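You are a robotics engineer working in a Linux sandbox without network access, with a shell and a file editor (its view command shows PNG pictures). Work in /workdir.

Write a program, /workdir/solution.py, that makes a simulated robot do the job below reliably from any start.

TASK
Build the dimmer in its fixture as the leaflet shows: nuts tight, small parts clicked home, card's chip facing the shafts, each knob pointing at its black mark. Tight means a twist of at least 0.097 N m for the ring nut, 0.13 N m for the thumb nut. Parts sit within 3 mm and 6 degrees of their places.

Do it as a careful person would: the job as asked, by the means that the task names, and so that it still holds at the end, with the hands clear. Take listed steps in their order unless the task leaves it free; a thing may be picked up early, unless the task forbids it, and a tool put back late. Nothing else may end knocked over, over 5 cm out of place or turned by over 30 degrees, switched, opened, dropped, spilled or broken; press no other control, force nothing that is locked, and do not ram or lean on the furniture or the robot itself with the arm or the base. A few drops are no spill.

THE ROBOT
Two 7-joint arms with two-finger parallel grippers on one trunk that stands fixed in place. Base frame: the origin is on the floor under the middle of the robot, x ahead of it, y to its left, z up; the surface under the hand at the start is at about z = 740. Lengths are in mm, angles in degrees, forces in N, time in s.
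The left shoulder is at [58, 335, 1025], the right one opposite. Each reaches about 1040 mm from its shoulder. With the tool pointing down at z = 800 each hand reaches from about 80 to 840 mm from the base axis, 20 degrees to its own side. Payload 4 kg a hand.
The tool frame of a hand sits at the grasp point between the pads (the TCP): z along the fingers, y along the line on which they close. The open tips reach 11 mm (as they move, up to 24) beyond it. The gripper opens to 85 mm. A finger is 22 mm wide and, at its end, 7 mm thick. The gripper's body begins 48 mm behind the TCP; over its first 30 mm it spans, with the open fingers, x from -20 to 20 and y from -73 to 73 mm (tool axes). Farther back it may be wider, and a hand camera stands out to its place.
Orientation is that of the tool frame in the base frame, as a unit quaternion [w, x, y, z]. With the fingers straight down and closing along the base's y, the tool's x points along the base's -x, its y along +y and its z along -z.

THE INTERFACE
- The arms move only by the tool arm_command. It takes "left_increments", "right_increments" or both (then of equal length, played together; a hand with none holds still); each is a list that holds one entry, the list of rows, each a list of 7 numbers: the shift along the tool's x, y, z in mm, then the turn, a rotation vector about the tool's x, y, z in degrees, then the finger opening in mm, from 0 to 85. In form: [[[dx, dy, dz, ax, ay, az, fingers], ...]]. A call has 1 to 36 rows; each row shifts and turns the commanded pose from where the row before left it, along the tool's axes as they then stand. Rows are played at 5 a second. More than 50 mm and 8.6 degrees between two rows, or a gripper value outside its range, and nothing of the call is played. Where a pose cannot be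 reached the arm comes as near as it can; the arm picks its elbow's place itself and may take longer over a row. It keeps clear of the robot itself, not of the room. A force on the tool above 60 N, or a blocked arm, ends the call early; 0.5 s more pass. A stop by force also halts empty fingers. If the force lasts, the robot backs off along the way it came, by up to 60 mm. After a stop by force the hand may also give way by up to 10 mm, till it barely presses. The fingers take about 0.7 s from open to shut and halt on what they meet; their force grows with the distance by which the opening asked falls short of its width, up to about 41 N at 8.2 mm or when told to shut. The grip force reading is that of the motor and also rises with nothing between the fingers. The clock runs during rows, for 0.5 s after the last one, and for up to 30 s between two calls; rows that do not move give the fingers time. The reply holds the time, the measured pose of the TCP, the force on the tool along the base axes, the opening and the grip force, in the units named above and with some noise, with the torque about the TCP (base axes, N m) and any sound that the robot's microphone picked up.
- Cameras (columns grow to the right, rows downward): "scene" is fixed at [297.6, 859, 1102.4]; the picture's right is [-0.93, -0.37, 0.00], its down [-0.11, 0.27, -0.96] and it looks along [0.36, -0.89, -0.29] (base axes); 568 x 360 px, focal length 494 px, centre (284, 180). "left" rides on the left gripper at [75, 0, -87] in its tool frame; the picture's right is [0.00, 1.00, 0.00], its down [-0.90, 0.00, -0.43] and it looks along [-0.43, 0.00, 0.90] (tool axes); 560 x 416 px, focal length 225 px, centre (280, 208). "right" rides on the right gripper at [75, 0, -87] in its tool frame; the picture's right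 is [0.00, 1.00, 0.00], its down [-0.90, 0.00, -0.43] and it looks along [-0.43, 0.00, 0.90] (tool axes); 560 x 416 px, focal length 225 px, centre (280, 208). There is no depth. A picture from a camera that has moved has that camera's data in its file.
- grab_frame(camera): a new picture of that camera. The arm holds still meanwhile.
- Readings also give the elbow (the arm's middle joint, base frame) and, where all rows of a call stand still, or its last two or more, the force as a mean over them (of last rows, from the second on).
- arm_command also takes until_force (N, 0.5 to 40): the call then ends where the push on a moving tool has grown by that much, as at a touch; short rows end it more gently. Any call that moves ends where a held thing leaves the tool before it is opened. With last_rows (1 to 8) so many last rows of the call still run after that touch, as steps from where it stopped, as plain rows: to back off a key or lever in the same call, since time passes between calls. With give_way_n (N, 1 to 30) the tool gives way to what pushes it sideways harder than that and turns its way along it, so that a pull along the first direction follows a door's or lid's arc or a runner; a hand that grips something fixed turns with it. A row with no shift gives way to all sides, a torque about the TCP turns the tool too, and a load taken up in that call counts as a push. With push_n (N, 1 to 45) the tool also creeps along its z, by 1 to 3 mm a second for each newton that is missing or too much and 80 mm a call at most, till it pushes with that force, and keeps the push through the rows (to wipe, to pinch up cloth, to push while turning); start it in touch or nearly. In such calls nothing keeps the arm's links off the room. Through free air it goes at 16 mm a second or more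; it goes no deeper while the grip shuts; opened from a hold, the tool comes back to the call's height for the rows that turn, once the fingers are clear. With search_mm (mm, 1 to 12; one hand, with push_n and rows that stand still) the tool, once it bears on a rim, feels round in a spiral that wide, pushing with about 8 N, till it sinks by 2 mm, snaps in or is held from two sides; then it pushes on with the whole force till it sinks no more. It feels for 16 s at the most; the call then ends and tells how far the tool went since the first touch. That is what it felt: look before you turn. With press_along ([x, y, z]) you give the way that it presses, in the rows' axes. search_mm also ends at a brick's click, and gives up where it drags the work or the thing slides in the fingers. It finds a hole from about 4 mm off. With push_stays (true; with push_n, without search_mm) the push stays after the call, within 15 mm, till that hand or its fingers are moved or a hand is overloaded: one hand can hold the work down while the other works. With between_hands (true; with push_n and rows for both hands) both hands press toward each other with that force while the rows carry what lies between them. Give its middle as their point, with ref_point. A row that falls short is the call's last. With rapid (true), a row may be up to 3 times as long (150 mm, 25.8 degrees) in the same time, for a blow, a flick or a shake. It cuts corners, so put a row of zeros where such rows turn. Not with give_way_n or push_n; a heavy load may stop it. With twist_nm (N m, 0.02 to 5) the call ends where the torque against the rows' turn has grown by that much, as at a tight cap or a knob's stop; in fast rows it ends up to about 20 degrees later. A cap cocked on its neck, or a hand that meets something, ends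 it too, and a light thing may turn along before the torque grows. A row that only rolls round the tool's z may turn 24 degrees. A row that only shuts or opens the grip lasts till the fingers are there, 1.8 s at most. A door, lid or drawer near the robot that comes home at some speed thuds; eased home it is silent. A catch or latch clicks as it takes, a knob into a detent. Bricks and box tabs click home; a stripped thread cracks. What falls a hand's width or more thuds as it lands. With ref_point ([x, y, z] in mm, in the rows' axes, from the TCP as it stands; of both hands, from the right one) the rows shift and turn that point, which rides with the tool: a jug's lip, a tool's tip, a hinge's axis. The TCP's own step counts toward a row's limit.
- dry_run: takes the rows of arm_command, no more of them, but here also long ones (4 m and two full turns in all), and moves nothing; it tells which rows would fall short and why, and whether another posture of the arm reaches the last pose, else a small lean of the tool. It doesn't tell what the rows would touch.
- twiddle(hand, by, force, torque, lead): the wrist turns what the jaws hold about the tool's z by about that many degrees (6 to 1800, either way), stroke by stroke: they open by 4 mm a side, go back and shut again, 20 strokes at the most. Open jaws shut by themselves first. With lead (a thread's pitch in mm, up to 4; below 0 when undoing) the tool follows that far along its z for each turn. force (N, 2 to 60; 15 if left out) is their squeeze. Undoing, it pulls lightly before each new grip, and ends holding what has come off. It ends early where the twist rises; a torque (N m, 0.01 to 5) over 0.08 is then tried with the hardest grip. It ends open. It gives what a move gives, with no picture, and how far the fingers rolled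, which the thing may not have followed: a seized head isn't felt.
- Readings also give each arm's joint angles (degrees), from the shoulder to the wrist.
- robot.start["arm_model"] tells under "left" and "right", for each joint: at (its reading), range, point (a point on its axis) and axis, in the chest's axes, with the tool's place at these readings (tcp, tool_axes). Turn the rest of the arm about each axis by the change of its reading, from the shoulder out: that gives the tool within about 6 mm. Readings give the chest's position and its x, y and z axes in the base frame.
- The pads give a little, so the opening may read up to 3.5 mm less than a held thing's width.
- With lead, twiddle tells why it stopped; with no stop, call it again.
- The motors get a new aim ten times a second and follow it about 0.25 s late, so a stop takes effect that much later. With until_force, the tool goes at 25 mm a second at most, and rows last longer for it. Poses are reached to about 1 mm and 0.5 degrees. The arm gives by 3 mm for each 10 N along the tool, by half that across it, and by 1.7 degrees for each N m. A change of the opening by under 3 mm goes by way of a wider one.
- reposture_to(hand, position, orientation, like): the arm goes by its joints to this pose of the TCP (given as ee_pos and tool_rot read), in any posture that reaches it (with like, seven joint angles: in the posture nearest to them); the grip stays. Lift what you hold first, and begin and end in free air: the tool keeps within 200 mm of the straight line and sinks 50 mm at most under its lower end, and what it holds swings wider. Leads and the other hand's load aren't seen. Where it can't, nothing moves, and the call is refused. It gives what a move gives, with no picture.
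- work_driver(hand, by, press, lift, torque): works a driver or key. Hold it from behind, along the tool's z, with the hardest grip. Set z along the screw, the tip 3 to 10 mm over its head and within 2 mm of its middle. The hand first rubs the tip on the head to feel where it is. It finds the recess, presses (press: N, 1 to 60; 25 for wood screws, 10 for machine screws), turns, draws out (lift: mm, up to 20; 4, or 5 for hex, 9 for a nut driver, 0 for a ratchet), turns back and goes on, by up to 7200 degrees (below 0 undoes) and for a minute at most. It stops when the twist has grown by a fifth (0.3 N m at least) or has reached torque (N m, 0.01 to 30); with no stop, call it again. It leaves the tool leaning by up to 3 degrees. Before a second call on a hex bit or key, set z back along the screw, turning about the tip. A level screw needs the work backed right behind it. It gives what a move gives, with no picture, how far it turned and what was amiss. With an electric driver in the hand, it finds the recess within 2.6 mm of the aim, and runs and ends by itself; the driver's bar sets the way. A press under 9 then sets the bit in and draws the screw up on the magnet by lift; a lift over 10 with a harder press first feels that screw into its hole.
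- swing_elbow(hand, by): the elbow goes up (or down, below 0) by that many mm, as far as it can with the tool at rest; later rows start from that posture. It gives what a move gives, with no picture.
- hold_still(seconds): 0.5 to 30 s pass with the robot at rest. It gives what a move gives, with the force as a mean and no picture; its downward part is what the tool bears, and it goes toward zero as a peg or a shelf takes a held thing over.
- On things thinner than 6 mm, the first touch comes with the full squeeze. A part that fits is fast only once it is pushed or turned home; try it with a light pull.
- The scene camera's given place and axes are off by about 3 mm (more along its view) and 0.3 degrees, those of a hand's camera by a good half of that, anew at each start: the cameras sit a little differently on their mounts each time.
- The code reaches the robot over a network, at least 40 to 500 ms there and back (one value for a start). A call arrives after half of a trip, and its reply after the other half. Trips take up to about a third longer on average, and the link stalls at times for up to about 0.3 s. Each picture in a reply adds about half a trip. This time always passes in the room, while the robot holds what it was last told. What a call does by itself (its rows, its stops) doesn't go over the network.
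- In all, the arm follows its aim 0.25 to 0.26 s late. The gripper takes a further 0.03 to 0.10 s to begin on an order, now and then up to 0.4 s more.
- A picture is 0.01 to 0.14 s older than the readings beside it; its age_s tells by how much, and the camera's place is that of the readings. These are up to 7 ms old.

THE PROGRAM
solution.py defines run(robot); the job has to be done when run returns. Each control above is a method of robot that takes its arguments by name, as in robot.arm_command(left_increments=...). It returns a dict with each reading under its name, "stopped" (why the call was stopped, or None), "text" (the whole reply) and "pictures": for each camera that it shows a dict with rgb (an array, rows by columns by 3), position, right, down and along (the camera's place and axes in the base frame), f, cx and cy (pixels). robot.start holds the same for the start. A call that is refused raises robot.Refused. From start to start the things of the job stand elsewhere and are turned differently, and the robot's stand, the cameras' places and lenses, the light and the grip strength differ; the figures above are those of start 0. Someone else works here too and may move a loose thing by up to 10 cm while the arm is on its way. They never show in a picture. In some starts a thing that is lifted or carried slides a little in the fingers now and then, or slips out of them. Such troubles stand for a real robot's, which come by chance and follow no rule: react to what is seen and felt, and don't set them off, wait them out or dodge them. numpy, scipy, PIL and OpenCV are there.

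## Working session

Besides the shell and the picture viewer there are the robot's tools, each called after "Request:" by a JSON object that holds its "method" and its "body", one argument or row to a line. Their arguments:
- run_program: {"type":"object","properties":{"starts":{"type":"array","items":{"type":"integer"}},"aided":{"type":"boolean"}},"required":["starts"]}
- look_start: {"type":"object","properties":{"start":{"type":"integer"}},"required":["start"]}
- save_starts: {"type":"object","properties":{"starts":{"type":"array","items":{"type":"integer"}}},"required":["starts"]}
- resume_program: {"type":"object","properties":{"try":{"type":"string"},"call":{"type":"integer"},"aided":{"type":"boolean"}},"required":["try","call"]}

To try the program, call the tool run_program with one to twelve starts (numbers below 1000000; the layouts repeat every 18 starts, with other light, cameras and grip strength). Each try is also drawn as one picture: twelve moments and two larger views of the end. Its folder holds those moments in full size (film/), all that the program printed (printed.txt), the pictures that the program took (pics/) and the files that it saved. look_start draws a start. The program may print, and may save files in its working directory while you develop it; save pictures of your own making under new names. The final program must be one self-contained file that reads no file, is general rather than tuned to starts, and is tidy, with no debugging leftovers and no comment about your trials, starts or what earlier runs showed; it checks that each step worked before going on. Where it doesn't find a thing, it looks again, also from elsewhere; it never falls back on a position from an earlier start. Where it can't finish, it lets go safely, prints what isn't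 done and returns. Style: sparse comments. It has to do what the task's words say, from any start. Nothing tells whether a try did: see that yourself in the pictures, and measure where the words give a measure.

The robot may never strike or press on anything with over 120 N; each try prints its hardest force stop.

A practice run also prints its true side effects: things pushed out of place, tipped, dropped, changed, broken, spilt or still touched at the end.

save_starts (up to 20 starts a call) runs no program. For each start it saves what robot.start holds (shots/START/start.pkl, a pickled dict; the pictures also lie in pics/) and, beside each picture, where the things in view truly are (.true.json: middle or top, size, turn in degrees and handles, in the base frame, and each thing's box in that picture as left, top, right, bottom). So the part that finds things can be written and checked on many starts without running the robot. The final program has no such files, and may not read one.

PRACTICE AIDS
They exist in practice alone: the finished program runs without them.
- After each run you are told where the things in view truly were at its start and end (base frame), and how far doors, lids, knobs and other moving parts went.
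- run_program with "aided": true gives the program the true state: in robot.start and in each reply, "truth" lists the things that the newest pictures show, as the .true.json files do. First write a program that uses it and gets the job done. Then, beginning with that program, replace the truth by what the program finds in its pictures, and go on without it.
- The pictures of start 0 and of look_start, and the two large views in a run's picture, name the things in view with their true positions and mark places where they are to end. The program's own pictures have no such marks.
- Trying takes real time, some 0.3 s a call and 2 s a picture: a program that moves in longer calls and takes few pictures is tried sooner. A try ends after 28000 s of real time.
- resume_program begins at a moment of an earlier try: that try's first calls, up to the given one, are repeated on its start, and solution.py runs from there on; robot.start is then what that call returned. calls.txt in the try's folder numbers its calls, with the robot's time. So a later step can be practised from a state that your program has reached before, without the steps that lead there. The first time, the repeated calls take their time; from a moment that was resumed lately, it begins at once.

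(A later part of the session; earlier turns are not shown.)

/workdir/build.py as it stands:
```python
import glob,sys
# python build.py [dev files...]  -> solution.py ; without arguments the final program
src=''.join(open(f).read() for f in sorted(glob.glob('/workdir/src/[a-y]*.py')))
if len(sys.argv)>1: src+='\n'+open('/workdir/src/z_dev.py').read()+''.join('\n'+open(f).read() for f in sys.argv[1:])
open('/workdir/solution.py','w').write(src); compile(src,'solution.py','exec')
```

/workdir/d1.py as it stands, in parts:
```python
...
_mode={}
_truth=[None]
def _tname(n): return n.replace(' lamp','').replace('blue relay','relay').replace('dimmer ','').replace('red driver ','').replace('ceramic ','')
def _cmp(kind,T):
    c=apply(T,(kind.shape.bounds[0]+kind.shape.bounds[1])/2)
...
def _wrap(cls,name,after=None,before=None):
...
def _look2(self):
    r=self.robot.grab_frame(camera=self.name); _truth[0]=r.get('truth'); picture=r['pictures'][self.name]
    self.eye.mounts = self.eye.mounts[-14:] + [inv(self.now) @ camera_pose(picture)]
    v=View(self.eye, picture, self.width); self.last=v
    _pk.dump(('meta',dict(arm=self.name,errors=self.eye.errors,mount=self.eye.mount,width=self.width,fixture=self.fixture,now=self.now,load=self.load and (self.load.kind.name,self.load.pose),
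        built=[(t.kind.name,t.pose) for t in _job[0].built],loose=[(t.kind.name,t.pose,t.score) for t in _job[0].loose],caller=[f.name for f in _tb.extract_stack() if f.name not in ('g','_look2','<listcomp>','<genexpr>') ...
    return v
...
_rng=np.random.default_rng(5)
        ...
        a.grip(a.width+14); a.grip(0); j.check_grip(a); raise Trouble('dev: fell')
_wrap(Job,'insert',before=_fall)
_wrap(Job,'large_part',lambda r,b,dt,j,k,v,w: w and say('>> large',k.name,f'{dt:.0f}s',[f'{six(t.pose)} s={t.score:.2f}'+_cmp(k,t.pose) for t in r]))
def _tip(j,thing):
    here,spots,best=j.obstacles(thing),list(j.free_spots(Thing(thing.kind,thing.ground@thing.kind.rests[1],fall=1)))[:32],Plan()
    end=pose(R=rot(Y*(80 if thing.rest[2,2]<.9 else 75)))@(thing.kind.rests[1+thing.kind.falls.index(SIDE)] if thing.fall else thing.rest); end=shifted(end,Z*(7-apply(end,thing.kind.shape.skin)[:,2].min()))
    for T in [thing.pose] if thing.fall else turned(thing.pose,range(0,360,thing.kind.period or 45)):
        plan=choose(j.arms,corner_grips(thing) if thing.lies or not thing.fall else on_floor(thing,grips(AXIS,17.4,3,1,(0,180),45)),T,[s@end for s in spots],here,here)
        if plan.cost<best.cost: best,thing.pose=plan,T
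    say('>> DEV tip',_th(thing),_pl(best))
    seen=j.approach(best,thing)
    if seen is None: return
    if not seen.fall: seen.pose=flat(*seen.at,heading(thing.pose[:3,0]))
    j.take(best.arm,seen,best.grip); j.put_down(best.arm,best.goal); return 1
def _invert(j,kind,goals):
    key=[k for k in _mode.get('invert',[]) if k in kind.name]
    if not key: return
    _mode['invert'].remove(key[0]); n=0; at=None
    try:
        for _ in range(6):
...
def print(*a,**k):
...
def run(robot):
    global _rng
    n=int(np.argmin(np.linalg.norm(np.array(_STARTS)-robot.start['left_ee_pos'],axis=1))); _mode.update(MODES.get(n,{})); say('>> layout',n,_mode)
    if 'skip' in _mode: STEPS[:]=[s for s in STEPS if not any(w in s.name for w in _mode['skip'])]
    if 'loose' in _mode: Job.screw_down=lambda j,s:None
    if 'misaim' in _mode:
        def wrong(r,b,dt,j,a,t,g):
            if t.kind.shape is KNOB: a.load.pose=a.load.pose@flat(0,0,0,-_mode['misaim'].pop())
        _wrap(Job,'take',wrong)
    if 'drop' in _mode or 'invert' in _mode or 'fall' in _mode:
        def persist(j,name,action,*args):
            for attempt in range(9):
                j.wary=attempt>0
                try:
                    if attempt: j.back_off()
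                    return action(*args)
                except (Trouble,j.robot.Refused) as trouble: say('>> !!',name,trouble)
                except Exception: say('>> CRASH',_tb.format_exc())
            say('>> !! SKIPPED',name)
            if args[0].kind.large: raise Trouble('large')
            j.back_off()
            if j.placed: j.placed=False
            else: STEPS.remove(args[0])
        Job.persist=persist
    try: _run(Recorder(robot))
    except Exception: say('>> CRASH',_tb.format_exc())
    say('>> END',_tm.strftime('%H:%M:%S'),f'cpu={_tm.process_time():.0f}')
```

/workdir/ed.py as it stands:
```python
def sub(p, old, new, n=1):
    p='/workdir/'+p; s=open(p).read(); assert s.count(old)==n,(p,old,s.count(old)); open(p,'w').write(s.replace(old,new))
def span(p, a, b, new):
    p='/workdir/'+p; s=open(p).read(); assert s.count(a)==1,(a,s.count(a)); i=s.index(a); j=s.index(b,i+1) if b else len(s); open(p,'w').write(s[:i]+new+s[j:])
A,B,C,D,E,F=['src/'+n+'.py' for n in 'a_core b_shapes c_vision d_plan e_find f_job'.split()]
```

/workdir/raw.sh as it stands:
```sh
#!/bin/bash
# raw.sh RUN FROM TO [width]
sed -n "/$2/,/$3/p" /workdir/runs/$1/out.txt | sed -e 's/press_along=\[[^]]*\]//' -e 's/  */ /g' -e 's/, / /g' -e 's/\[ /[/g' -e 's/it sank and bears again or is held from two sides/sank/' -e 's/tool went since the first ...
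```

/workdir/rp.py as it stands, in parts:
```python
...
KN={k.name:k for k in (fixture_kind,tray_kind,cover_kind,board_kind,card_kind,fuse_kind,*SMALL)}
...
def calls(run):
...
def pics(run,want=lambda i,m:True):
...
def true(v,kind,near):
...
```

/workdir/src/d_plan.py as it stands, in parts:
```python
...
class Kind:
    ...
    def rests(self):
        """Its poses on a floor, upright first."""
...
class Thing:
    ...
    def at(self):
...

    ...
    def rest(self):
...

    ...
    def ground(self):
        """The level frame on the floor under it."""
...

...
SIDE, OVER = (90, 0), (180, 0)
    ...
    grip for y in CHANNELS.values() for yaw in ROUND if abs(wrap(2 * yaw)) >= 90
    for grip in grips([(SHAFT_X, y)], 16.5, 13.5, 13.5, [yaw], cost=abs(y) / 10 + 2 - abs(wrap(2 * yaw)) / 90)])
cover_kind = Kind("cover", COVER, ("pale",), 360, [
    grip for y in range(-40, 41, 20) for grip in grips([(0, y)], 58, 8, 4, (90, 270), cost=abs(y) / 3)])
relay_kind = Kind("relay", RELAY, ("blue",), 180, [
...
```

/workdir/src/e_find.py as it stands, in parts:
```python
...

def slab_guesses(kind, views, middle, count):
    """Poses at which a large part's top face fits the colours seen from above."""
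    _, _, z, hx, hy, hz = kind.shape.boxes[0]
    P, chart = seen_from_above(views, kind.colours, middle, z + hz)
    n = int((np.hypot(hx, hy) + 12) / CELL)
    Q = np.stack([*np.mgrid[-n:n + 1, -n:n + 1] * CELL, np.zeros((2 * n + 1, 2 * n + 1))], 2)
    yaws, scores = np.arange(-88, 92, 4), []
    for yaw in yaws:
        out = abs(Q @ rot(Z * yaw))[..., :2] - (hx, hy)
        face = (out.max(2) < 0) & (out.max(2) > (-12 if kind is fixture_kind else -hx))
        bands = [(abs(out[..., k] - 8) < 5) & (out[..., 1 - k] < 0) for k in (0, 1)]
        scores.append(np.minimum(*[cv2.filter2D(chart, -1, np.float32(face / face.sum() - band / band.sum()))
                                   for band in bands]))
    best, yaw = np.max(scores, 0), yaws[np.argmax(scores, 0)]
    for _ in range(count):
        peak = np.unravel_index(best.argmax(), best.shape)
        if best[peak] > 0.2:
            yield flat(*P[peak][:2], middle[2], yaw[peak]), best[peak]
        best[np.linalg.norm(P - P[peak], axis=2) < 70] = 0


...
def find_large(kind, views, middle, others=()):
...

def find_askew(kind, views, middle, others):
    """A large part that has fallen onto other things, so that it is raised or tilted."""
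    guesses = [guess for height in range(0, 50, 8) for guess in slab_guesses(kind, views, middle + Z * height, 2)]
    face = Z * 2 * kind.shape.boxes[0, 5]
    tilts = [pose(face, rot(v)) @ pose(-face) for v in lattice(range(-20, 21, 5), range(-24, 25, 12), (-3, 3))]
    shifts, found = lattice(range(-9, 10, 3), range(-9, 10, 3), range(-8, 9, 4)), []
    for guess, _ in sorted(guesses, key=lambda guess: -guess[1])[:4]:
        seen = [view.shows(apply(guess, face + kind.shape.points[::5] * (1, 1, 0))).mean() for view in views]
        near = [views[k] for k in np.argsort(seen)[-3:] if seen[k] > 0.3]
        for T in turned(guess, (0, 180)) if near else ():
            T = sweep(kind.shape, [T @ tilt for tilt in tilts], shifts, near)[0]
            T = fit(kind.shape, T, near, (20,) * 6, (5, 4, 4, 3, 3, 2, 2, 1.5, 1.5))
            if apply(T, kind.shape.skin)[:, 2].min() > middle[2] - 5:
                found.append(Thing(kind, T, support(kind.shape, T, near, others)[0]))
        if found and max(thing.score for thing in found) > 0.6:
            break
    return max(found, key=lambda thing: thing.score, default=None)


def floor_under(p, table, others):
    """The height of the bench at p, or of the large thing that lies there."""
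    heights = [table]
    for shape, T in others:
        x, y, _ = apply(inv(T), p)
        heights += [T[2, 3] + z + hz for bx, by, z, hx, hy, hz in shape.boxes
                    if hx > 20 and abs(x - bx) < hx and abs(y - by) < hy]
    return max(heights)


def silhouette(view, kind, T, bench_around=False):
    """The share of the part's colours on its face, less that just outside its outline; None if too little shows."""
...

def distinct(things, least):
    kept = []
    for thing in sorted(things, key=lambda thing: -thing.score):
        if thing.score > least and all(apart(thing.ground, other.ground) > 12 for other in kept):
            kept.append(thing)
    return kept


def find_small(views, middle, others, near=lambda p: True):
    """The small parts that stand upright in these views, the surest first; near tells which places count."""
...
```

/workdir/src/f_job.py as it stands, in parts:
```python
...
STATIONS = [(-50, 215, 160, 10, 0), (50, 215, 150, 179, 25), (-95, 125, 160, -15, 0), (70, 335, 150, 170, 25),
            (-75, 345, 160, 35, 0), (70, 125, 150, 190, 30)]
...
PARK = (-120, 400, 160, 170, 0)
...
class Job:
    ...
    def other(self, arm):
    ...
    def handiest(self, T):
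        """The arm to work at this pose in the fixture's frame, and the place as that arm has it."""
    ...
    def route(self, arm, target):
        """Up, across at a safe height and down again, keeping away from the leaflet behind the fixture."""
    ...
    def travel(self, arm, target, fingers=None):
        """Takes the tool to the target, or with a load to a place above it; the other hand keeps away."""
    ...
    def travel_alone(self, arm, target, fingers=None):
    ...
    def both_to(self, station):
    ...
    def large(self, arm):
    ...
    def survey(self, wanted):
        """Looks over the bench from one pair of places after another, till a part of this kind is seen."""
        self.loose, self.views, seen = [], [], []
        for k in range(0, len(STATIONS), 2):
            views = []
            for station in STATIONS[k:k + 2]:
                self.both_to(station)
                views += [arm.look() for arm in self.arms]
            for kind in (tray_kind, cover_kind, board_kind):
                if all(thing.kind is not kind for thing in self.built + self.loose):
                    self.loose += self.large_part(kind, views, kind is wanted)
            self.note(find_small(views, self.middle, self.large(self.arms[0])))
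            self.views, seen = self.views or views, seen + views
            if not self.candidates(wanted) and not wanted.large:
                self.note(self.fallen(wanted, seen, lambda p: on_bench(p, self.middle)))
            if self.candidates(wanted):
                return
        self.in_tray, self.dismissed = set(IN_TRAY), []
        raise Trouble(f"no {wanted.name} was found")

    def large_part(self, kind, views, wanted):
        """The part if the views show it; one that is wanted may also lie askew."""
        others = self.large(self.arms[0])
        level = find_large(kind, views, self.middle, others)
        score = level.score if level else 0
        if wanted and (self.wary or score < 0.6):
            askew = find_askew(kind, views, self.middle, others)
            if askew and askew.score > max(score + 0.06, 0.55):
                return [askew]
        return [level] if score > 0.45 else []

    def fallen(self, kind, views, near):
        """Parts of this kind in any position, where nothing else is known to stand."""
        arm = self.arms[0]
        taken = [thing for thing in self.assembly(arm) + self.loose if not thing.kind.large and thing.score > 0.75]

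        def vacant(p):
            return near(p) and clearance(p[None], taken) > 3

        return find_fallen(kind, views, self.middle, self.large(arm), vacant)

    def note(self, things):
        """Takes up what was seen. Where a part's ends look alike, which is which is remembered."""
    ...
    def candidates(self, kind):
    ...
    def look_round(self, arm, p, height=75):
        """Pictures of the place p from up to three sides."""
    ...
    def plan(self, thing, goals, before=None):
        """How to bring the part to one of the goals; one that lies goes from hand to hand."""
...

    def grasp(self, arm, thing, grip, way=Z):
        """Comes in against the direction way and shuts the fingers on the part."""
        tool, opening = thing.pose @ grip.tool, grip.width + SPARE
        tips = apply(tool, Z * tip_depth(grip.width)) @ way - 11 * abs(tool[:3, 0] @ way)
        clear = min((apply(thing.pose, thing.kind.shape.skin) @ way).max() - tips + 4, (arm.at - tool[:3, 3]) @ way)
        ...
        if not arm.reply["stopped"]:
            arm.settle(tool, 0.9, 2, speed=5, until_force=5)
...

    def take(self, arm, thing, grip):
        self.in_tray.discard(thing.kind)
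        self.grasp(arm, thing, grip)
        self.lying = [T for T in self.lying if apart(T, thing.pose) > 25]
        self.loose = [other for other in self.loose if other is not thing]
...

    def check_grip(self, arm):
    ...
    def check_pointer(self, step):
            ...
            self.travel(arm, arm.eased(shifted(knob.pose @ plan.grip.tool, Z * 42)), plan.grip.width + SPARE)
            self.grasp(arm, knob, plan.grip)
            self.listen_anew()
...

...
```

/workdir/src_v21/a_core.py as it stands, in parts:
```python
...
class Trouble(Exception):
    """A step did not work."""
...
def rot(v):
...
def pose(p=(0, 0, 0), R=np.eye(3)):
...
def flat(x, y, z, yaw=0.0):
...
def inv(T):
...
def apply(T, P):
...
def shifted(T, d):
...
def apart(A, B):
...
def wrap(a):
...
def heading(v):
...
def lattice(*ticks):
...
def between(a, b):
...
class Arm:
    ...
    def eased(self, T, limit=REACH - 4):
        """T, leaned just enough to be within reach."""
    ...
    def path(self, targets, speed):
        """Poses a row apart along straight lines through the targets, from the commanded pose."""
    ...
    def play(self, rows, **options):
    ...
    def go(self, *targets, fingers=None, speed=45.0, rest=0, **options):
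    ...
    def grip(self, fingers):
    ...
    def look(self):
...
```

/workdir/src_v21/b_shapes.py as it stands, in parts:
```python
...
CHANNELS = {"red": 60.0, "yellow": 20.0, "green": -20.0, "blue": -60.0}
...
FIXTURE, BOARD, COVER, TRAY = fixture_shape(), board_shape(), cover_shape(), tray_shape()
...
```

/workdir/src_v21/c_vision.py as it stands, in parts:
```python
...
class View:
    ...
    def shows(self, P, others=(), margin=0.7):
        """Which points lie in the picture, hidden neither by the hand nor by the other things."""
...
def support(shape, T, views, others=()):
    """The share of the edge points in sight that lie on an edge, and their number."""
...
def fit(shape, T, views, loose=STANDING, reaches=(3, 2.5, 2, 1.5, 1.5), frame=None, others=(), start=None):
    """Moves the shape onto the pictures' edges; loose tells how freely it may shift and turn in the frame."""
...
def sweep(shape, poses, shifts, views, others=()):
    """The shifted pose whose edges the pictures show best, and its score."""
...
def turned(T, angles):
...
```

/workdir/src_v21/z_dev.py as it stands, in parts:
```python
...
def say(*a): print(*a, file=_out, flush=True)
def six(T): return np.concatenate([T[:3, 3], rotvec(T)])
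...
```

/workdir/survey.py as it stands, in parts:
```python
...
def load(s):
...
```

```bash
cd /workdir && for r in 020_start10 020_start13 020_start16 021_start16 022_start10; do echo "-- $r"; grep -n -B4 -E "^>> !!.*slipped" runs/$r/out.txt | grep -v -E "DROP" | sed -e 's/  */ /g' -e 's/, / /g' | cut -c1-140 | head -12; done; ./raw.sh 022_start7 "tilt=19" "did not get" 150 | head -12
```

```text
-- 020_start10
295- #233 arm l2 t=1091.9 [532.5 121.6 766.4] F[0.7 0.4 -0.2] w14.4 g39.5
296->> grasp left ring nut [532.17 121.25 739.66] w=14.4 g=39.5 yaw=45 stretch=519
297- #234 arm l3 t=1093.5 [532.3 120.9 778.9] F[-0.5 0.5 -0.6] w14.4 g39.2
298- #235 arm l18 t=1096.1 [571.5 57.5 843.9] F[-0.4 -0.2 1.3] w0.2 g31.5 STOP row 9: the held thing left the tool [meas]
299:>> !! ring nut of the yellow channel: the ring nut slipped in the fingers or out of them
-- 020_start13
65- #50 arm r12 t=130.2 [444.0 -261.4 832.5] F[-1.1 0.1 -0.7] w19.0 g32.7
66- #51 arm r2 t=131.5 [444.0 -261.3 832.4] F[0.7 0.0 1.0] w32.6 g0.1
67- #52 arm r4 t=133.0 [444.7 -263.3 871.7] F[-0.7 -0.1 -1.0] w32.6 g0.0
68- #53 arm r10 t=135.8 [444.7 -261.8 872.2] F[1.2 0.2 -0.9] w0.0 g26.2
69:>> !! relay the relay slipped in the fingers or out of them
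--
130->> grasp right relay [427.95 40.18 747.43] w=19.4 g=32.7 yaw=181 stretch=527
131- #100 arm r3 t=273.2 [432.9 40.4 777.6] F[0.4 0.3 0.7] w19.4 g32.8
132->> HANDOVER [480. 39.98 845.13 -35.18 35.18 84.92]
133- #101 arm r19 t=275.6 [450.2 34.4 828.8] F[-0.4 -0.4 0.1] w0.0 g25.9 STOP row 9: the held thing left the tool [meas]
134:>> !! relay the relay slipped in the fingers or out of them
--
-- 020_start16
248- #193 arm l2 t=819.9 [498.8 41.3 766.3] F[0.5 -0.2 0.0] w14.9 g23.7
249->> grasp left ring nut [499.13 41.2 739.8 ] w=14.9 g=23.7 yaw=60 stretch=528
250- #194 arm l3 t=821.4 [499.0 41.8 777.9] F[0.1 0.7 -0.2] w14.9 g23.4
251- #195 arm l14 t=824.8 [578.6 -1.2 846.6] F[-0.7 0.1 -0.1] w0.0 g19.3 STOP row 13: the held thing left the tool [meas]
252:>> !! ring nut of the red channel: the ring nut slipped in the fingers or out of them
--
574- #454 arm r2 t=2088.2 [479.2 -83.3 919.8] F[-0.2 -0.4 1.5] w0.3 g19.1
575->> put_down right ring nut [469.41 -60.03 748.8 0. 180. 0. ]
576- #455 arm l20 t=2093.4 [468.7 341.3 898.7] F[1.0 0.9 0.1] w28.9 g0.0
577- #456 arm r32 t=2100.8 [469.1 -60.4 797.1] F[0.1 -0.1 0.6] w0.3 g19.0
578:>> !! ring nut of the blue channel: the ring nut slipped in the fingers or out of them
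-- 021_start16
320- #252 arm l2 t=1183.1 [430.1 122.0 766.7] F[0.0 -0.5 -0.6] w14.9 g23.7
321->> grasp left ring nut [429.83 122.13 739.96] w=14.9 g=23.7 yaw=45 stretch=427
322- #253 arm l3 t=1184.5 [430.7 123.2 778.4] F[0.0 0.6 -0.1] w14.9 g23.9
323- #254 arm l20 t=1188.8 [569.7 -30.0 848.5] F[-0.4 0.0 0.0] w0.1 g19.3 STOP row 17: the held thing left the tool [meas]
324:>> !! ring nut of the yellow channel: the ring nut slipped in the fingers or out of them
-- 022_start10
59- #45 arm r2 t=135.8 [533.2 -299.4 774.5] F[-0.3 0.4 0.1] w19.5 g39.3
60->> grasp right relay [ 533.71 -299.51 739.66] w=19.5 g=39.3 yaw=145 stretch=478
61- #46 arm r3 t=137.3 [533.9 -299.8 786.6] F[-0.3 -1.0 -0.4] w19.5 g38.7
62- #47 arm r25 t=140.7 [578.4 -187.8 847.3] F[0.0 0.4 -0.2] w0.1 g31.5 STOP row 12: the held thing left the tool [meas]
63:>> !! relay: the relay slipped in the fingers or out of them
>> large board 8s ['[578.76 -26.05 746.94 1.96 -18.71 12.58] s=0.71 TRUE d=[-1.1 0.7 0.9] yaw=0 tilt=19']
>> plan ('board' 578 -26 71) cost=2.1 right w=16.5 lean=0
 #44 arm l16 t=124.8 [518.4 440.4 901.0] F[0.5 -0.1 -0.5] w85.2 g0.1
 #45 arm r21 t=130.0 [562.2 -50.2 823.8] F[0.3 0.3 0.2] w40.5 g0.0
 #46 pic17
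>> hover right board 0.4s [-0.15 0.4 -0.06 -0.28] s=0.70 fall=0 TRUE d=[-0.8 0.4 1. ] yaw=1 tilt=19
 #47 arm r4 uf=6 t=131.8 [562.2 -49.0 819.1] F[-0.5 -1.0 0.5] w25.6 g0.0
 #48 arm r11 uf=5 t=132.9 [562.3 -48.7 817.6] F[0.0 0.4 -0.6] w25.6 g0.1 STOP row 2: force [line]
>> !! board the fingers did not get round the board
>> large board 6s ['[578.17 -26.07 746.81 1.78 -18.18 11.98] s=0.73 TRUE d=[-1.7 0.6 0.9] yaw=-0 tilt=19']
>> plan ('board' 578 -26 73) cost=2.1 right w=16.5 lean=0
 #57 arm l16 t=163.5 [520.5 440.1 900.6] F[-0.3 -0.3 0.5] w85.2 g0.1
```

```bash
cd /workdir && cat > t64.py <<'E'
from rp import *
run='022_start0'
n=sum(1 for c in calls(run) if c[0]=='meta')
V=list(pics(run,lambda i,m:i>=n-12))
F=V[0].F; kind=cover_kind; others=V[0].built
for views in (V[:4],V[4:8],V[8:]):
    g=[(six(T)[[0,1,2,5]],round(float(s),2)) for h in range(0,50,8) for T,s in slab_guesses(kind,views,F[:3,3]+Z*h,2)]
    print(sorted(g,key=lambda x:-x[1])[:5])
    T=fit(COVER,F@flat(0,0,14),views,(20,)*6)
    print(six(inv(F)@T),[ '%.2f %d'%support(COVER,T,[v],others) for v in views],support(COVER,T,views,others),[round(v.shows(apply(T,Z*30+COVER.points[::5]*(1,1,0))).mean(),2) for v in views])
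E
python t64.py
```

```text
[(array([611.36, -41.85, 787.82,  -4.  ]), 0.51), (array([891.36, -41.85, 747.82,   4.  ]), 0.5), (array([899.36, -41.85, 739.82,  -8.  ]), 0.49), (array([607.36, -41.85, 779.82,   4.  ]), 0.49), (array([871.36, -45.85, 763.82,   4.  ]), 0.48)]
[-0.53 -0.75 14.54 -0.03  0.01 -0.24] ['0.81 280', '0.78 300', '0.76 212', '0.76 212'] (np.float64(0.8447472330985338), 1004) [np.float64(0.66), np.float64(0.76), np.float64(0.49), np.float64(0.51)]
[(array([ 591.36, -213.85,  779.82,    4.  ]), 0.59), (array([ 583.36, -201.85,  787.82,    4.  ]), 0.59), (array([903.36, 166.15, 747.82,  -4.  ]), 0.54), (array([ 595.36, -209.85,  771.82,    4.  ]), 0.53), (array([895.36, 170.15, 755.82,  -4.  ]), 0.52)]
[-0.33 -0.7  14.15 -0.03 -0.21 -0.17] ['0.72 230', '0.76 228', '0.40 43', '0.51 43'] (np.float64(0.7786372647396232), 544) [np.float64(0.56), np.float64(0.62), np.float64(0.09), np.float64(0.1)]
[(array([ 607.36, -241.85,  771.82,    0.  ]), 0.61), (array([ 603.36, -237.85,  779.82,    0.  ]), 0.59), (array([ 599.36, -237.85,  787.82,   -4.  ]), 0.59), (array([ 595.36, -309.85,  787.82,    0.  ]), 0.55), (array([ 607.36, -329.85,  771.82,    0.  ]), 0.53)]
[-0.15 -1.07 14.33 -0.17 -0.18 -0.22] ['0.24 23', '0.46 36', '0.75 122', '0.71 112'] (np.float64(0.7909158654410505), 293) [np.float64(0.0), np.float64(0.05), np.float64(0.23), np.float64(0.27)]
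```

```bash
cd /workdir && cat > e63.py <<'E'
from ed import *
span(E,'def find_askew(','def floor_under(','''def find_askew(kind, views, middle, others):
    """A large part that has fallen, so that it may be raised, tilted or rolled over about its long axis."""
    guesses = [guess for height in (0, 15, 30) for guess in slab_guesses(kind, views, middle + Z * height, 3)]
    places = distinct([Thing(kind, T, score) for T, score in guesses], 0, 30)
    offsets, centre = lattice(range(-21, 22, 3), range(-9, 10, 3), range(0, 45, 4)), sum(kind.shape.bounds) / 2
    best = Thing(kind, places[0].pose if places else np.eye(4), 0.0)
    for place in places[:4]:
        seen = [view.shows(apply(place.pose, kind.shape.points[::5])).mean() for view in views]
        near = [views[k] for k in np.argsort(seen)[-3:] if seen[k] > 0.3]
        for fall, end, roll in itertools.product(range(len(kind.rests)), (0, 180), (0, -16, 16)):
            if near and best.score < 0.66 and abs(kind.rests[fall][2, 1]) < 0.5:
                poses = []
                for pitch, yaw in lattice(range(-18, 19, 6), (-6, -2, 2, 6)):
                    R = place.pose[:3, :3] @ rot(Z * (end + yaw)) @ rot((pitch, roll, 0)) @ kind.rests[fall][:3, :3]
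                    poses.append(pose((*(place.at - R @ centre)[:2], middle[2] - (kind.shape.skin @ R[2]).min()), R))
                T = sweep(kind.shape, poses, offsets @ place.pose[:3, :3].T, near)[0]
                T = fit(kind.shape, T, near, (20,) * 6, (6, 5, 4, 4, 3, 3, 2, 2, 1.5, 1.5))
                score = support(kind.shape, T, near, others)[0]
                print(fall,end,roll,round(score,2),end=' | ')
                if score > best.score and apply(T, kind.shape.skin)[:, 2].min() > middle[2] - 5:
                    best = Thing(kind, T, score, fall)
    return best


''')
sub(E,'''def distinct(things, least):''','''def distinct(things, least, gap=12):''')
sub(E,"all(apart(thing.ground, other.ground) > 12 for other in kept)","all(apart(thing.ground, other.ground) > gap for other in kept)")
sub(D,"cost=abs(y) / 10 + 2 - abs(wrap(2 * yaw)) / 90)])","cost=abs(y) / 10 + 2 - abs(wrap(2 * yaw)) / 90)],\n    ((103, 180), (122, 0)))")
sub(D,"(90, 270), cost=abs(y) / 3)])","(90, 270), cost=abs(y) / 3)],\n    (OVER, SIDE, (90, 180), (90, 90), (90, 270)))")
E
python e63.py && cat > t65.py <<'E'
from rp import *
ims=[]
for run,name,sl in (('022_start3','board',slice(4,8)),('022_start8','board',slice(0,8)),('022_start6','cover',slice(0,8)),('022_start0','cover',slice(0,4)))[int(sys.argv[1]):int(sys.argv[2])]:
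    n=sum(1 for c in calls(run) if c[0]=='meta')
    V=list(pics(run,lambda i,m:i>=n-12))
    views=V[sl]; kind=KN[name]; t0=time.time()
    r=find_askew(kind,views,V[0].F[:3,3],V[0].built)
    t=[true(v,kind,np.zeros(3)) for v in V]; t=[x for x in t if x][-1]
    print('\n',run,r.fall,round(r.score,2),apply(r.pose,sum(kind.shape.bounds)/2)-t['centre'],between(r.pose[:3,2],Z),t['tilt'],time.time()-t0)
E
(python t65.py 0 2 > /tmp/a.txt 2>&1 &) ; timeout 550 python t65.py 2 4; sleep 5; cat /tmp/a.txt
```

```text
0 0 0 0.29 | 0 0 -16 0.27 | 0 0 16 0.28 | 0 180 0 0.24 | 0 180 -16 0.3 | 0 180 16 0.24 | 1 0 0 0.54 | 1 0 -16 0.67 | 
 022_start6 1 0.67 [-1.15 -0.68  0.32] 177.0426729720193 177 26.573036193847656
0 0 0 0.3 | 0 0 -16 0.32 | 0 0 16 0.32 | 0 180 0 0.38 | 0 180 -16 0.3 | 0 180 16 0.36 | 1 0 0 0.3 | 1 0 -16 0.52 | 1 0 16 0.47 | 1 180 0 0.3 | 1 180 -16 0.48 | 1 180 16 0.52 | 2 0 0 0.44 | 2 0 -16 0.43 | 2 0 16 0.45 | 2 180 0 0.35 | 2 180 -16 0.38 | 2 180 16 0.64 | 3 0 0 0.45 | 3 0 -16 0.43 | 3 0 16 0.45 | 3 180 0 0.32 | 3 180 -16 0.36 | 3 180 16 0.66 | 0 0 0 0.84 | 
 022_start0 0 0.84 [-0.26  0.47  0.39] 0.12965776156111275 0 33.26827311515808

 022_start3 0 0.0 [-630.   -19.  -733.5] 0.0036237034220402906 103 2.6022157669067383
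0 0 0 0.34 | 0 0 -16 0.25 | 0 0 16 0.32 | 0 180 0 0.34 | 0 180 -16 0.33 | 0 180 16 0.36 | 1 0 0 0.35 | 1 0 -16 0.34 | 1 0 16 0.39 | 1 180 0 0.45 | 1 180 -16 0.35 | 1 180 16 0.45 | 2 0 0 0.36 | 2 0 -16 0.32 | 2 0 16 0.4 | 2 180 0 0.43 | 2 180 -16 0.38 | 2 180 16 0.45 | 
 022_start8 1 0.45 [ 4.9  -0.23  2.62] 120.82916695128671 121 50.59171795845032
```

```bash
cd /workdir && cat > e64.py <<'E'
from ed import *
sub(E,'''def slab_guesses(kind, views, middle, count):
    """Poses at which a large part's top face fits the colours seen from above."""
    _, _, z, hx, hy, hz = kind.shape.boxes[0]
''','''def slab_guesses(kind, views, middle, count, narrowed=1.0):
    """Poses at which a large part's top face fits the colours seen from above."""
    _, _, z, hx, hy, hz = kind.shape.boxes[0] * (1, 1, 1, narrowed, 1, 1)
''')
sub(E,"if best[peak] > 0.2:","if best[peak] > 0.2 * narrowed:")
span(E,'def find_askew(','def floor_under(','''def fit_askew(kind, place, fall, roll, views):
    """The pose near this place, and near this way to lie, that suits the edges best."""
    centre, poses = sum(kind.shape.bounds) / 2, []
    for pitch, yaw in lattice(range(-18, 19, 6), (-6, -2, 2, 6)):
        R = place[:3, :3] @ rot(Z * yaw) @ rot((pitch, roll, 0)) @ kind.rests[fall][:3, :3]
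        poses.append(pose(place[:3, 3] - R @ centre * (1, 1, 0) - Z * (kind.shape.skin @ R[2]).min(), R))
    shifts = lattice(range(-21, 22, 3), range(-9, 10, 3), range(0, 45, 4)) @ place[:3, :3].T
    return fit(kind.shape, sweep(kind.shape, poses, shifts, views)[0], views, (20,) * 6, (6, 5, 4, 4, 3, 3, 2, 2, 1.5))


def find_askew(kind, views, middle, others):
    """A large part that has fallen, so that it may be raised, tilted or rolled over about its long axis."""
    guesses = [Thing(kind, flat(*T[:2, 3], middle[2], heading(T[:3, 0])), score)
               for height, narrowed in itertools.product((0, 15, 30), (1, 0.4))
               for T, score in slab_guesses(kind, views, middle + Z * height, 3, narrowed)]
    falls = [fall for fall, rest in enumerate(kind.rests) if abs(rest[2, 1]) < 0.5]
    found = []
    for guess in distinct([guess for guess in guesses if guess.at[0] < middle[0] + 230], 0, 30)[:3]:
        seen = [view.shows(apply(guess.pose, kind.shape.points[::5])).mean() for view in views]
        near = [views[k] for k in np.argsort(seen)[-3:] if seen[k] > 0.3]
        print('\\nguess',six(guess.pose)[[0,1,5]],round(guess.score,2),len(near))
        for place, fall, roll in itertools.product(turned(guess.pose, (0, 180)), falls if near else (), (0, -16, 16)):
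            T = fit_askew(kind, place, fall, roll, near)
            if apply(T, kind.shape.skin)[:, 2].min() > middle[2] - 5:
                found.append(Thing(kind, T, support(kind.shape, T, near, others)[0], fall))
                found[-1].near=near
    return found


''')
E
python e64.py && cat > t65.py <<'E'
from rp import *
ims=[]
CASES=(('022_start3','board',slice(0,8)),('022_start8','board',slice(0,8)),('022_start7','board',slice(0,12)),('022_start6','cover',slice(0,8)),('022_start0','cover',slice(0,4)))
for run,name,sl in CASES[int(sys.argv[1]):int(sys.argv[2])]:
    n=sum(1 for c in calls(run) if c[0]=='meta')
    V=list(pics(run,lambda i,m:i>=n-12))
    views=V[sl]; kind=KN[name]; t0=time.time()
    R=find_askew(kind,views,V[0].F[:3,3],V[0].built)
    t=[true(v,kind,np.zeros(3)) for v in V]; t=[x for x in t if x][-1]
    print(run,t['tilt'],time.time()-t0)
    R.sort(key=lambda r:-r.score); pickle.dump([(r.pose,r.score,r.fall,[v.i for v in r.near]) for r in R],open(f'/tmp/{run}.pkl','wb'))
    for r in R[:7]:
        print('  ',r.fall,round(r.score,2),(apply(r.pose,sum(kind.shape.bounds)/2)-t['centre']).round(),round(between(r.pose[:3,2],Z)),round(heading(r.pose[:3,1])),np.array([silhouette(v,kind,r.pose) or np.nan for v in r.near]))
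E
(python t65.py 0 3 > /tmp/a.txt 2>&1 &) ; timeout 550 python t65.py 3 5; sleep 25; cat /tmp/a.txt
```

```text
guess [582.07 -60.67   0.  ] 0.7 3

guess [ 678.07 -540.67   88.  ] 0.52 2

guess [ 490.07 -372.67   -4.  ] 0.5 2
022_start6 177 126.85046744346619
   3 0.84 [ -95. -317.   18.] 107 -88 [nan nan]
   3 0.84 [ -88. -323.   39.] 107 -92 [nan nan]
   2 0.83 [ -87. -306.   42.] 107 88 [nan nan]
   1 0.63 [-1. -1. -1.] 178 95 [ nan 0.96 0.95]
   1 0.63 [-1. -1. -1.] 178 -85 [ nan 0.96 0.95]
   1 0.58 [-1. -1. -0.] 176 95 [ nan 0.99 0.98]
   1 0.58 [-1. -1. -0.] 176 -85 [ nan 0.99 0.98]

guess [ 439.36 -317.85    0.  ] 0.58 1

guess [ 627.36 -489.85   88.  ] 0.54 2

guess [439.36 294.15   0.  ] 0.53 1
022_start0 0 68.53717422485352
   3 0.92 [-197. -313.   29.] 107 -93 [nan]
   2 0.92 [-197. -318.   30.] 107 86 [nan]
   2 0.92 [-205. -296.    3.] 107 91 [nan]
   3 0.9 [-194.  296.   42.] 107 -94 [nan]
   2 0.9 [-196.  296.   33.] 107 94 [nan]
   3 0.89 [-196.  301.   36.] 107 -96 [nan]
   2 0.87 [-199.  321.   23.] 107 90 [nan]
```

```bash
sleep 100; cat /tmp/a.txt
```

```text
(no output)
```

```bash
sleep 45; cat /tmp/a.txt; pgrep -af t65
```

```text
(no output)
```

```bash
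while pgrep -f t65.py >/dev/null; do sleep 3; done; cat /tmp/a.txt
```

```text
guess [651.87  26.44   8.  ] 0.21 3

guess [607.87  82.44   4.  ] 0.2 3

guess [603.87 -25.56  -8.  ] 0.19 3
022_start3 103 152.78440928459167
   2 0.45 [51. -1.  2.] 120 -93 [  nan -0.02 -0.03]
   2 0.43 [20.  3. -5.] 139 -83 [ nan 0.07 0.07]
   2 0.4 [14.  8. -7.] 118 -77 [ nan 0.03 0.04]
   2 0.4 [ -1. -37.  64.] 116 -94 [ nan 0.02  nan]
   1 0.38 [43.  9. 23.] 109 87 [  nan -0.04 -0.03]
   2 0.38 [ 9.  4. 53.] 137 98 [ nan  nan 0.01]
   1 0.38 [50. -0.  3.] 123 90 [  nan -0.04 -0.02]

guess [607.41 156.68 -12.  ] 0.42 3

guess [595.41  76.68   4.  ] 0.18 3

guess [615.41 224.68  -4.  ] 0.17 3
022_start8 121 143.17405200004578
   2 0.56 [ 12.  -2. -15.] 132 -102 [0.31 0.25 0.2 ]
   2 0.55 [ 12.  -2. -15.] 132 -102 [0.31 0.25 0.2 ]
   1 0.48 [ 10. -84.   7.] 116 -89 [0.05 0.03  nan]
   1 0.45 [ 4.  1. -2.] 109 78 [0.37 0.23 0.16]
   1 0.43 [19. -9.  6.] 105 -107 [-0.09  0.01  0.07]
   1 0.42 [ -8. -83.  10.] 121 87 [0.1  0.22  nan]
   1 0.41 [ 9. -0.  3.] 122 78 [0.25 0.13 0.16]

guess [576.39 -24.75  12.  ] 0.54 3

guess [600.39 -96.75  24.  ] 0.24 3

guess [568.39  47.25  -8.  ] 0.22 3
022_start7 19 148.96988081932068
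   0 0.71 [ 1. -0. -1.] 18 102 [0.65 0.6  0.6 ]
   1 0.65 [12. 64. -3.] 112 90 [nan nan nan]
   1 0.61 [ 6. 81. 12.] 112 88 [nan nan nan]
   2 0.55 [15. 77. -9.] 112 -94 [nan nan nan]
   2 0.51 [16. 62.  0.] 140 83 [nan nan nan]
   0 0.48 [ 4. -0. -2.] 13 102 [0.61 0.58 0.59]
   2 0.39 [15. 77. -1.] 113 -92 [nan nan nan]
```

```bash
cd /workdir && cat > e65.py <<'E'
from ed import *
sub(E,'''def slab_guesses(kind, views, middle, count, narrowed=1.0):
    """Poses at which a large part's top face fits the colours seen from above."""
    _, _, z, hx, hy, hz = kind.shape.boxes[0] * (1, 1, 1, narrowed, 1, 1)
''','''def slab_guesses(kind, views, middle, count):
    """Poses at which a large part's top face fits the colours seen from above."""
    _, _, z, hx, hy, hz = kind.shape.boxes[0]
''')
sub(E,"if best[peak] > 0.2 * narrowed:","if best[peak] > 0.2:")
sub(D,"cost=abs(y) / 10 + 2 - abs(wrap(2 * yaw)) / 90)],\n    ((103, 180), (122, 0)))","cost=abs(y) / 10 + 2 - abs(wrap(2 * yaw)) / 90)])")
sub(D,"(90, 270), cost=abs(y) / 3)],\n    (OVER, SIDE, (90, 180), (90, 90), (90, 270)))","(90, 270), cost=abs(y) / 3)])")
span(E,'def fit_askew(','def floor_under(','''def fit_askew(kind, place, roll, views):
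    """The raised or tilted pose over this place on the bench that suits the edges best."""
    poses = [place @ pose(R=rot(Z * yaw) @ rot((pitch, roll, 0)))
             for pitch, yaw in lattice(range(-18, 19, 6), (-6, -2, 2, 6))]
    poses = [shifted(T, Z * (place[2, 3] - apply(T, kind.shape.skin)[:, 2].min())) for T in poses]
    shifts = lattice(range(-15, 16, 3), range(-9, 10, 3), range(0, 45, 4)) @ place[:3, :3].T
    return fit(kind.shape, sweep(kind.shape, poses, shifts, views)[0], views, (20,) * 6, (6, 5, 4, 4, 3, 3, 2, 2, 1.5))


def find_askew(kind, views, middle, others):
    """A large part that has fallen into the fixture or onto other things."""
    guesses = [Thing(kind, shifted(T, -Z * height), score) for height in (0, 15, 30)
               for T, score in slab_guesses(kind, views, middle + Z * height, 4) if T[0, 3] < middle[0] + 280]
    best = Thing(kind, others[0].pose, 0.0)
    for guess in [best, *distinct(guesses, 0, 30)[:4]]:
        seen = [view.shows(apply(guess.pose, kind.shape.points[::5])).mean() for view in views]
        near = [views[k] for k in np.argsort(seen)[-3:] if seen[k] > 0.3]
        for place, roll in itertools.product(turned(guess.pose, (0, 180)) if near else (), (0, -16, 16)):
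            T = fit_askew(kind, place, roll, near)
            share = max(silhouette(view, kind, T) or 0 for view in views)
            score = support(kind.shape, T, near, others)[0] * min(share / 0.45, 1)
            if score > best.score and apply(T, kind.shape.skin)[:, 2].min() > middle[2] - 5:
                best = Thing(kind, T, score)
        if best.score > 0.64:
            break
    return best


''')
span(F,'''    def large_part(''','''    def fallen(''','')
span(F,'''        self.loose, self.views, seen = [], [], []''','''            self.note(find_small(views, self.middle, self.large(self.arms[0])))''','''        self.loose, self.views, seen = [], [], []
        if wanted.large and self.wary:
            seen += self.look_round(self.arms[0], self.middle, 170)
        for k in range(0, len(STATIONS), 2):
            views = []
            for station in STATIONS[k:k + 2]:
                self.both_to(station)
                views += [arm.look() for arm in self.arms]
            self.views, seen = self.views or views, seen + views
            for kind in (tray_kind, cover_kind, board_kind):
                if all(thing.kind is not kind for thing in self.built + self.loose):
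                    self.loose += self.large_part(kind, views, seen if kind is wanted and self.wary else ())
''')
sub(F,'''            self.views, seen = self.views or views, seen + views
            if not self.candidates(wanted) and''','''            if not self.candidates(wanted) and''')
sub(F,'''    def fallen(self, kind, views, near):''','''    def large_part(self, kind, views, after_fall):
        """The part, if it lies flat in the views or askew in those taken after a fall."""
        others = self.large(self.arms[0])
        found = find_large(kind, views, self.middle, others)
        score = found.score if found else 0
        if after_fall and score < 0.7:
            askew = find_askew(kind, after_fall, self.middle, others)
            if askew.score > max(score + 0.05, 0.52):
                return [askew]
        return [found] if score > 0.45 else []

    def fallen(self, kind, views, near):''')
sub(F,"        self.grasp(arm, thing, grip)\n        self.lying","        self.grasp(arm, thing, grip, thing.ground[:3, 2])\n        self.lying")
sub(F,"def grasp(self, arm, thing, grip, way=Z):","def grasp(self, arm, thing, grip, way):")
sub(F,"self.grasp(arm, knob, plan.grip)","self.grasp(arm, knob, plan.grip, Z)")
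E
python e65.py && cat > t65.py <<'E'
from rp import *
CASES=(('022_start7','board',-12,0),('021_start17','board',13,21),('022_start6','board',19,27),('022_start3','board',-12,-4),('022_start0','cover',-12,-4),('022_start6','cover',-12,-4),('022_start0','board',13,17))
for run,name,a,b in CASES[int(sys.argv[1]):int(sys.argv[2])]:
    n=sum(1 for c in calls(run) if c[0]=='meta')
    if a<0: a,b=a+n,b+n
    views=list(pics(run,lambda i,m:a<=i<b)); kind=KN[name]; t0=time.time()
    r=find_askew(kind,views,views[0].F[:3,3],views[0].built)
    t=[true(v,kind,np.zeros(3)) for v in views]; t=[x for x in t if x][0]
    print(run,name,round(r.score,2),(apply(r.pose,sum(kind.shape.bounds)/2)-t['centre']).round(1),round(between(r.pose[:3,2],Z)),t['tilt'],round(time.time()-t0),flush=True)
E
(python t65.py 0 4 > /tmp/a.txt 2>&1 &) ; timeout 550 python t65.py 4 7; while pgrep -f t65.py >/dev/null; do sleep 3; done; cat /tmp/a.txt
```

```text
022_start0 cover 0.0 [  0.4   1.1 -14.2] 0 0 45
022_start6 cover 0.3 [-2.  -0.3  5. ] 5 177 64
022_start0 board 0.21 [ 17.4 -79.1  17.6] 15 0 69
022_start7 board 0.71 [ 1.4 -0.5 -0.9] 18 19 30
021_start17 board 0.75 [-0.1 -0.5  0. ] 5 6 36
022_start6 board 0.6 [ -1.5 -51.  -19.8] 0 19 75
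022_start3 board 0.0 [109.9 -28.6   7. ] 0 103 19
```

```bash
cd /workdir && cat > e66.py <<'E'
from ed import *
sub(F,"seen += self.look_round(self.arms[0], self.middle, 170)","seen += self.look_round(*self.handiest(np.eye(4)), 170)")
sub('d1.py',"_wrap(Job,'insert',before=_fall)\n","""_wrap(Job,'insert',before=_fall)
def _slip(j,a,s,seat):
    how=_mode.get('slip',{}).pop(s.name,None)
    if not how: return
    tool=seat@inv(a.load.pose); o=j.other(a)
    if apart(o.now,j.station(o,*PARK))>40: j.travel_alone(o,j.station(o,*PARK))
    if how=='hover':
        j.travel(a,tool); a.go(a.eased(shifted(tool,Z*(s.rim+9+_rng.uniform(0,12)))),speed=5); a.grip(a.width+8)
    else:
        way=j.route(a,tool); rows=a.rows(way,speed=21); lift=np.array([T[2,3]-a.aim[2,3]+12 for T in a.path(way,21)[1:]])
        k=int(np.argmax(lift>min(58,lift.max()-3)))
        if how=='over': k=int(_rng.integers(min(k+2,len(rows)-1),len(rows)))
        rows=[list(r) for r in rows[:k+3]]
        for r in rows[k:]: r[6]=a.width+8
        a.play(rows)
    a.grip(0); say('>> SLIP',s.name,how,(a.at-j.middle).round(),a.width); j.check_grip(a); raise Trouble('dev: fell')
_wrap(Job,'insert',before=_slip)
""")
sub('d1.py',"or 'fall' in _mode:","or 'fall' in _mode or 'slip' in _mode:")
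sub('d1.py',"for attempt in range(9):\n                j.wary","for attempt in range(5):\n                j.wary")
sub('d1.py',"""say('>> !! SKIPPED',name)""","""say('>> !! SKIPPED',name,[(t['centre'],t.get('tilt')) for t in _seen.get(args[0].kind.name,[])])""")
sub('d1.py',"_truth[0]=r.get('truth'); picture","_truth[0]=r.get('truth'); _seen.update({_tname(t['name']):[u for u in _truth[0] if u['name']==t['name']] for t in _truth[0] or []}); picture")
sub('d1.py',"_truth=[None]\n","_truth=[None]\n_seen={}\n")
sub('d1.py',"_mode.update(MODES.get(n,{}));","_mode.update(MODES.get(n,{})); _rng=np.random.default_rng(n+_mode.get('seed',0));")
E
python e66.py && cat > m23.py <<'E'
import random as _r
_r.seed(3)
def _camp(i):
    cols=list(CHANNELS); _r.shuffle(cols)
    hows=['ramp','over','hover']
    names=['relay','card','fuse']
    if i%2:
        skip=['knob',cols[2]+' channel',cols[3]+' channel',cols[0]+' lens',cols[1]+' lens','right thumb']
        names+=['board','cover','left thumb nut']+[f'ring nut of the {c} channel' for c in cols[:2]]+[c+' lens' for c in cols[2:]]
    else:
        skip=['channel',cols[0]+' lens',cols[1]+' lens',cols[2]+' lens',cols[3]+' knob','left thumb']
        names+=['right thumb nut',cols[3]+' lens']+[c+' knob' for c in cols[:3]]
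    slip={n:hows[(i//2+k)%3] for k,n in enumerate(names)}
    for n in ('board','cover'):
        if slip.get(n)=='over': slip[n]='hover'
    return {'skip':skip,'loose':1,'slip':slip}
MODES={n:_camp(i) for i,n in enumerate([0,1,2,3,4,5,6,7,8,9,11,12])}
E
python build.py && python lint.py | grep -v "unused local"; python build.py d1.py m23.py && python -c "import solution; print(solution.MODES[1],solution.MODES[2])"; rm -rf src_v22; cp -r src src_v22
```

```text
undefined self in top
undefined thing in top
unused globals {'run', 'DOME', 'MARK'}
attrs on own objects not defined set()
{'skip': ['knob', 'blue channel', 'green channel', 'red lens', 'yellow lens', 'right thumb'], 'loose': 1, 'slip': {'relay': 'ramp', 'card': 'over', 'fuse': 'hover', 'board': 'ramp', 'cover': 'hover', 'left thumb nut': 'hover', 'ring nut of the red channel': 'ramp', 'ring nut of the yellow channel': 'over', 'blue lens': 'hover', 'green lens': 'ramp'}} {'skip': ['channel', 'yellow lens', 'blue lens', 'green lens', 'red knob', 'left thumb'], 'loose': 1, 'slip': {'relay': 'over', 'card': 'hover', 'fuse': 'ramp', 'right thumb nut': 'over', 'red lens': 'hover', 'yellow knob': 'ramp', 'blue knob': 'over', 'green knob': 'hover'}}
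```

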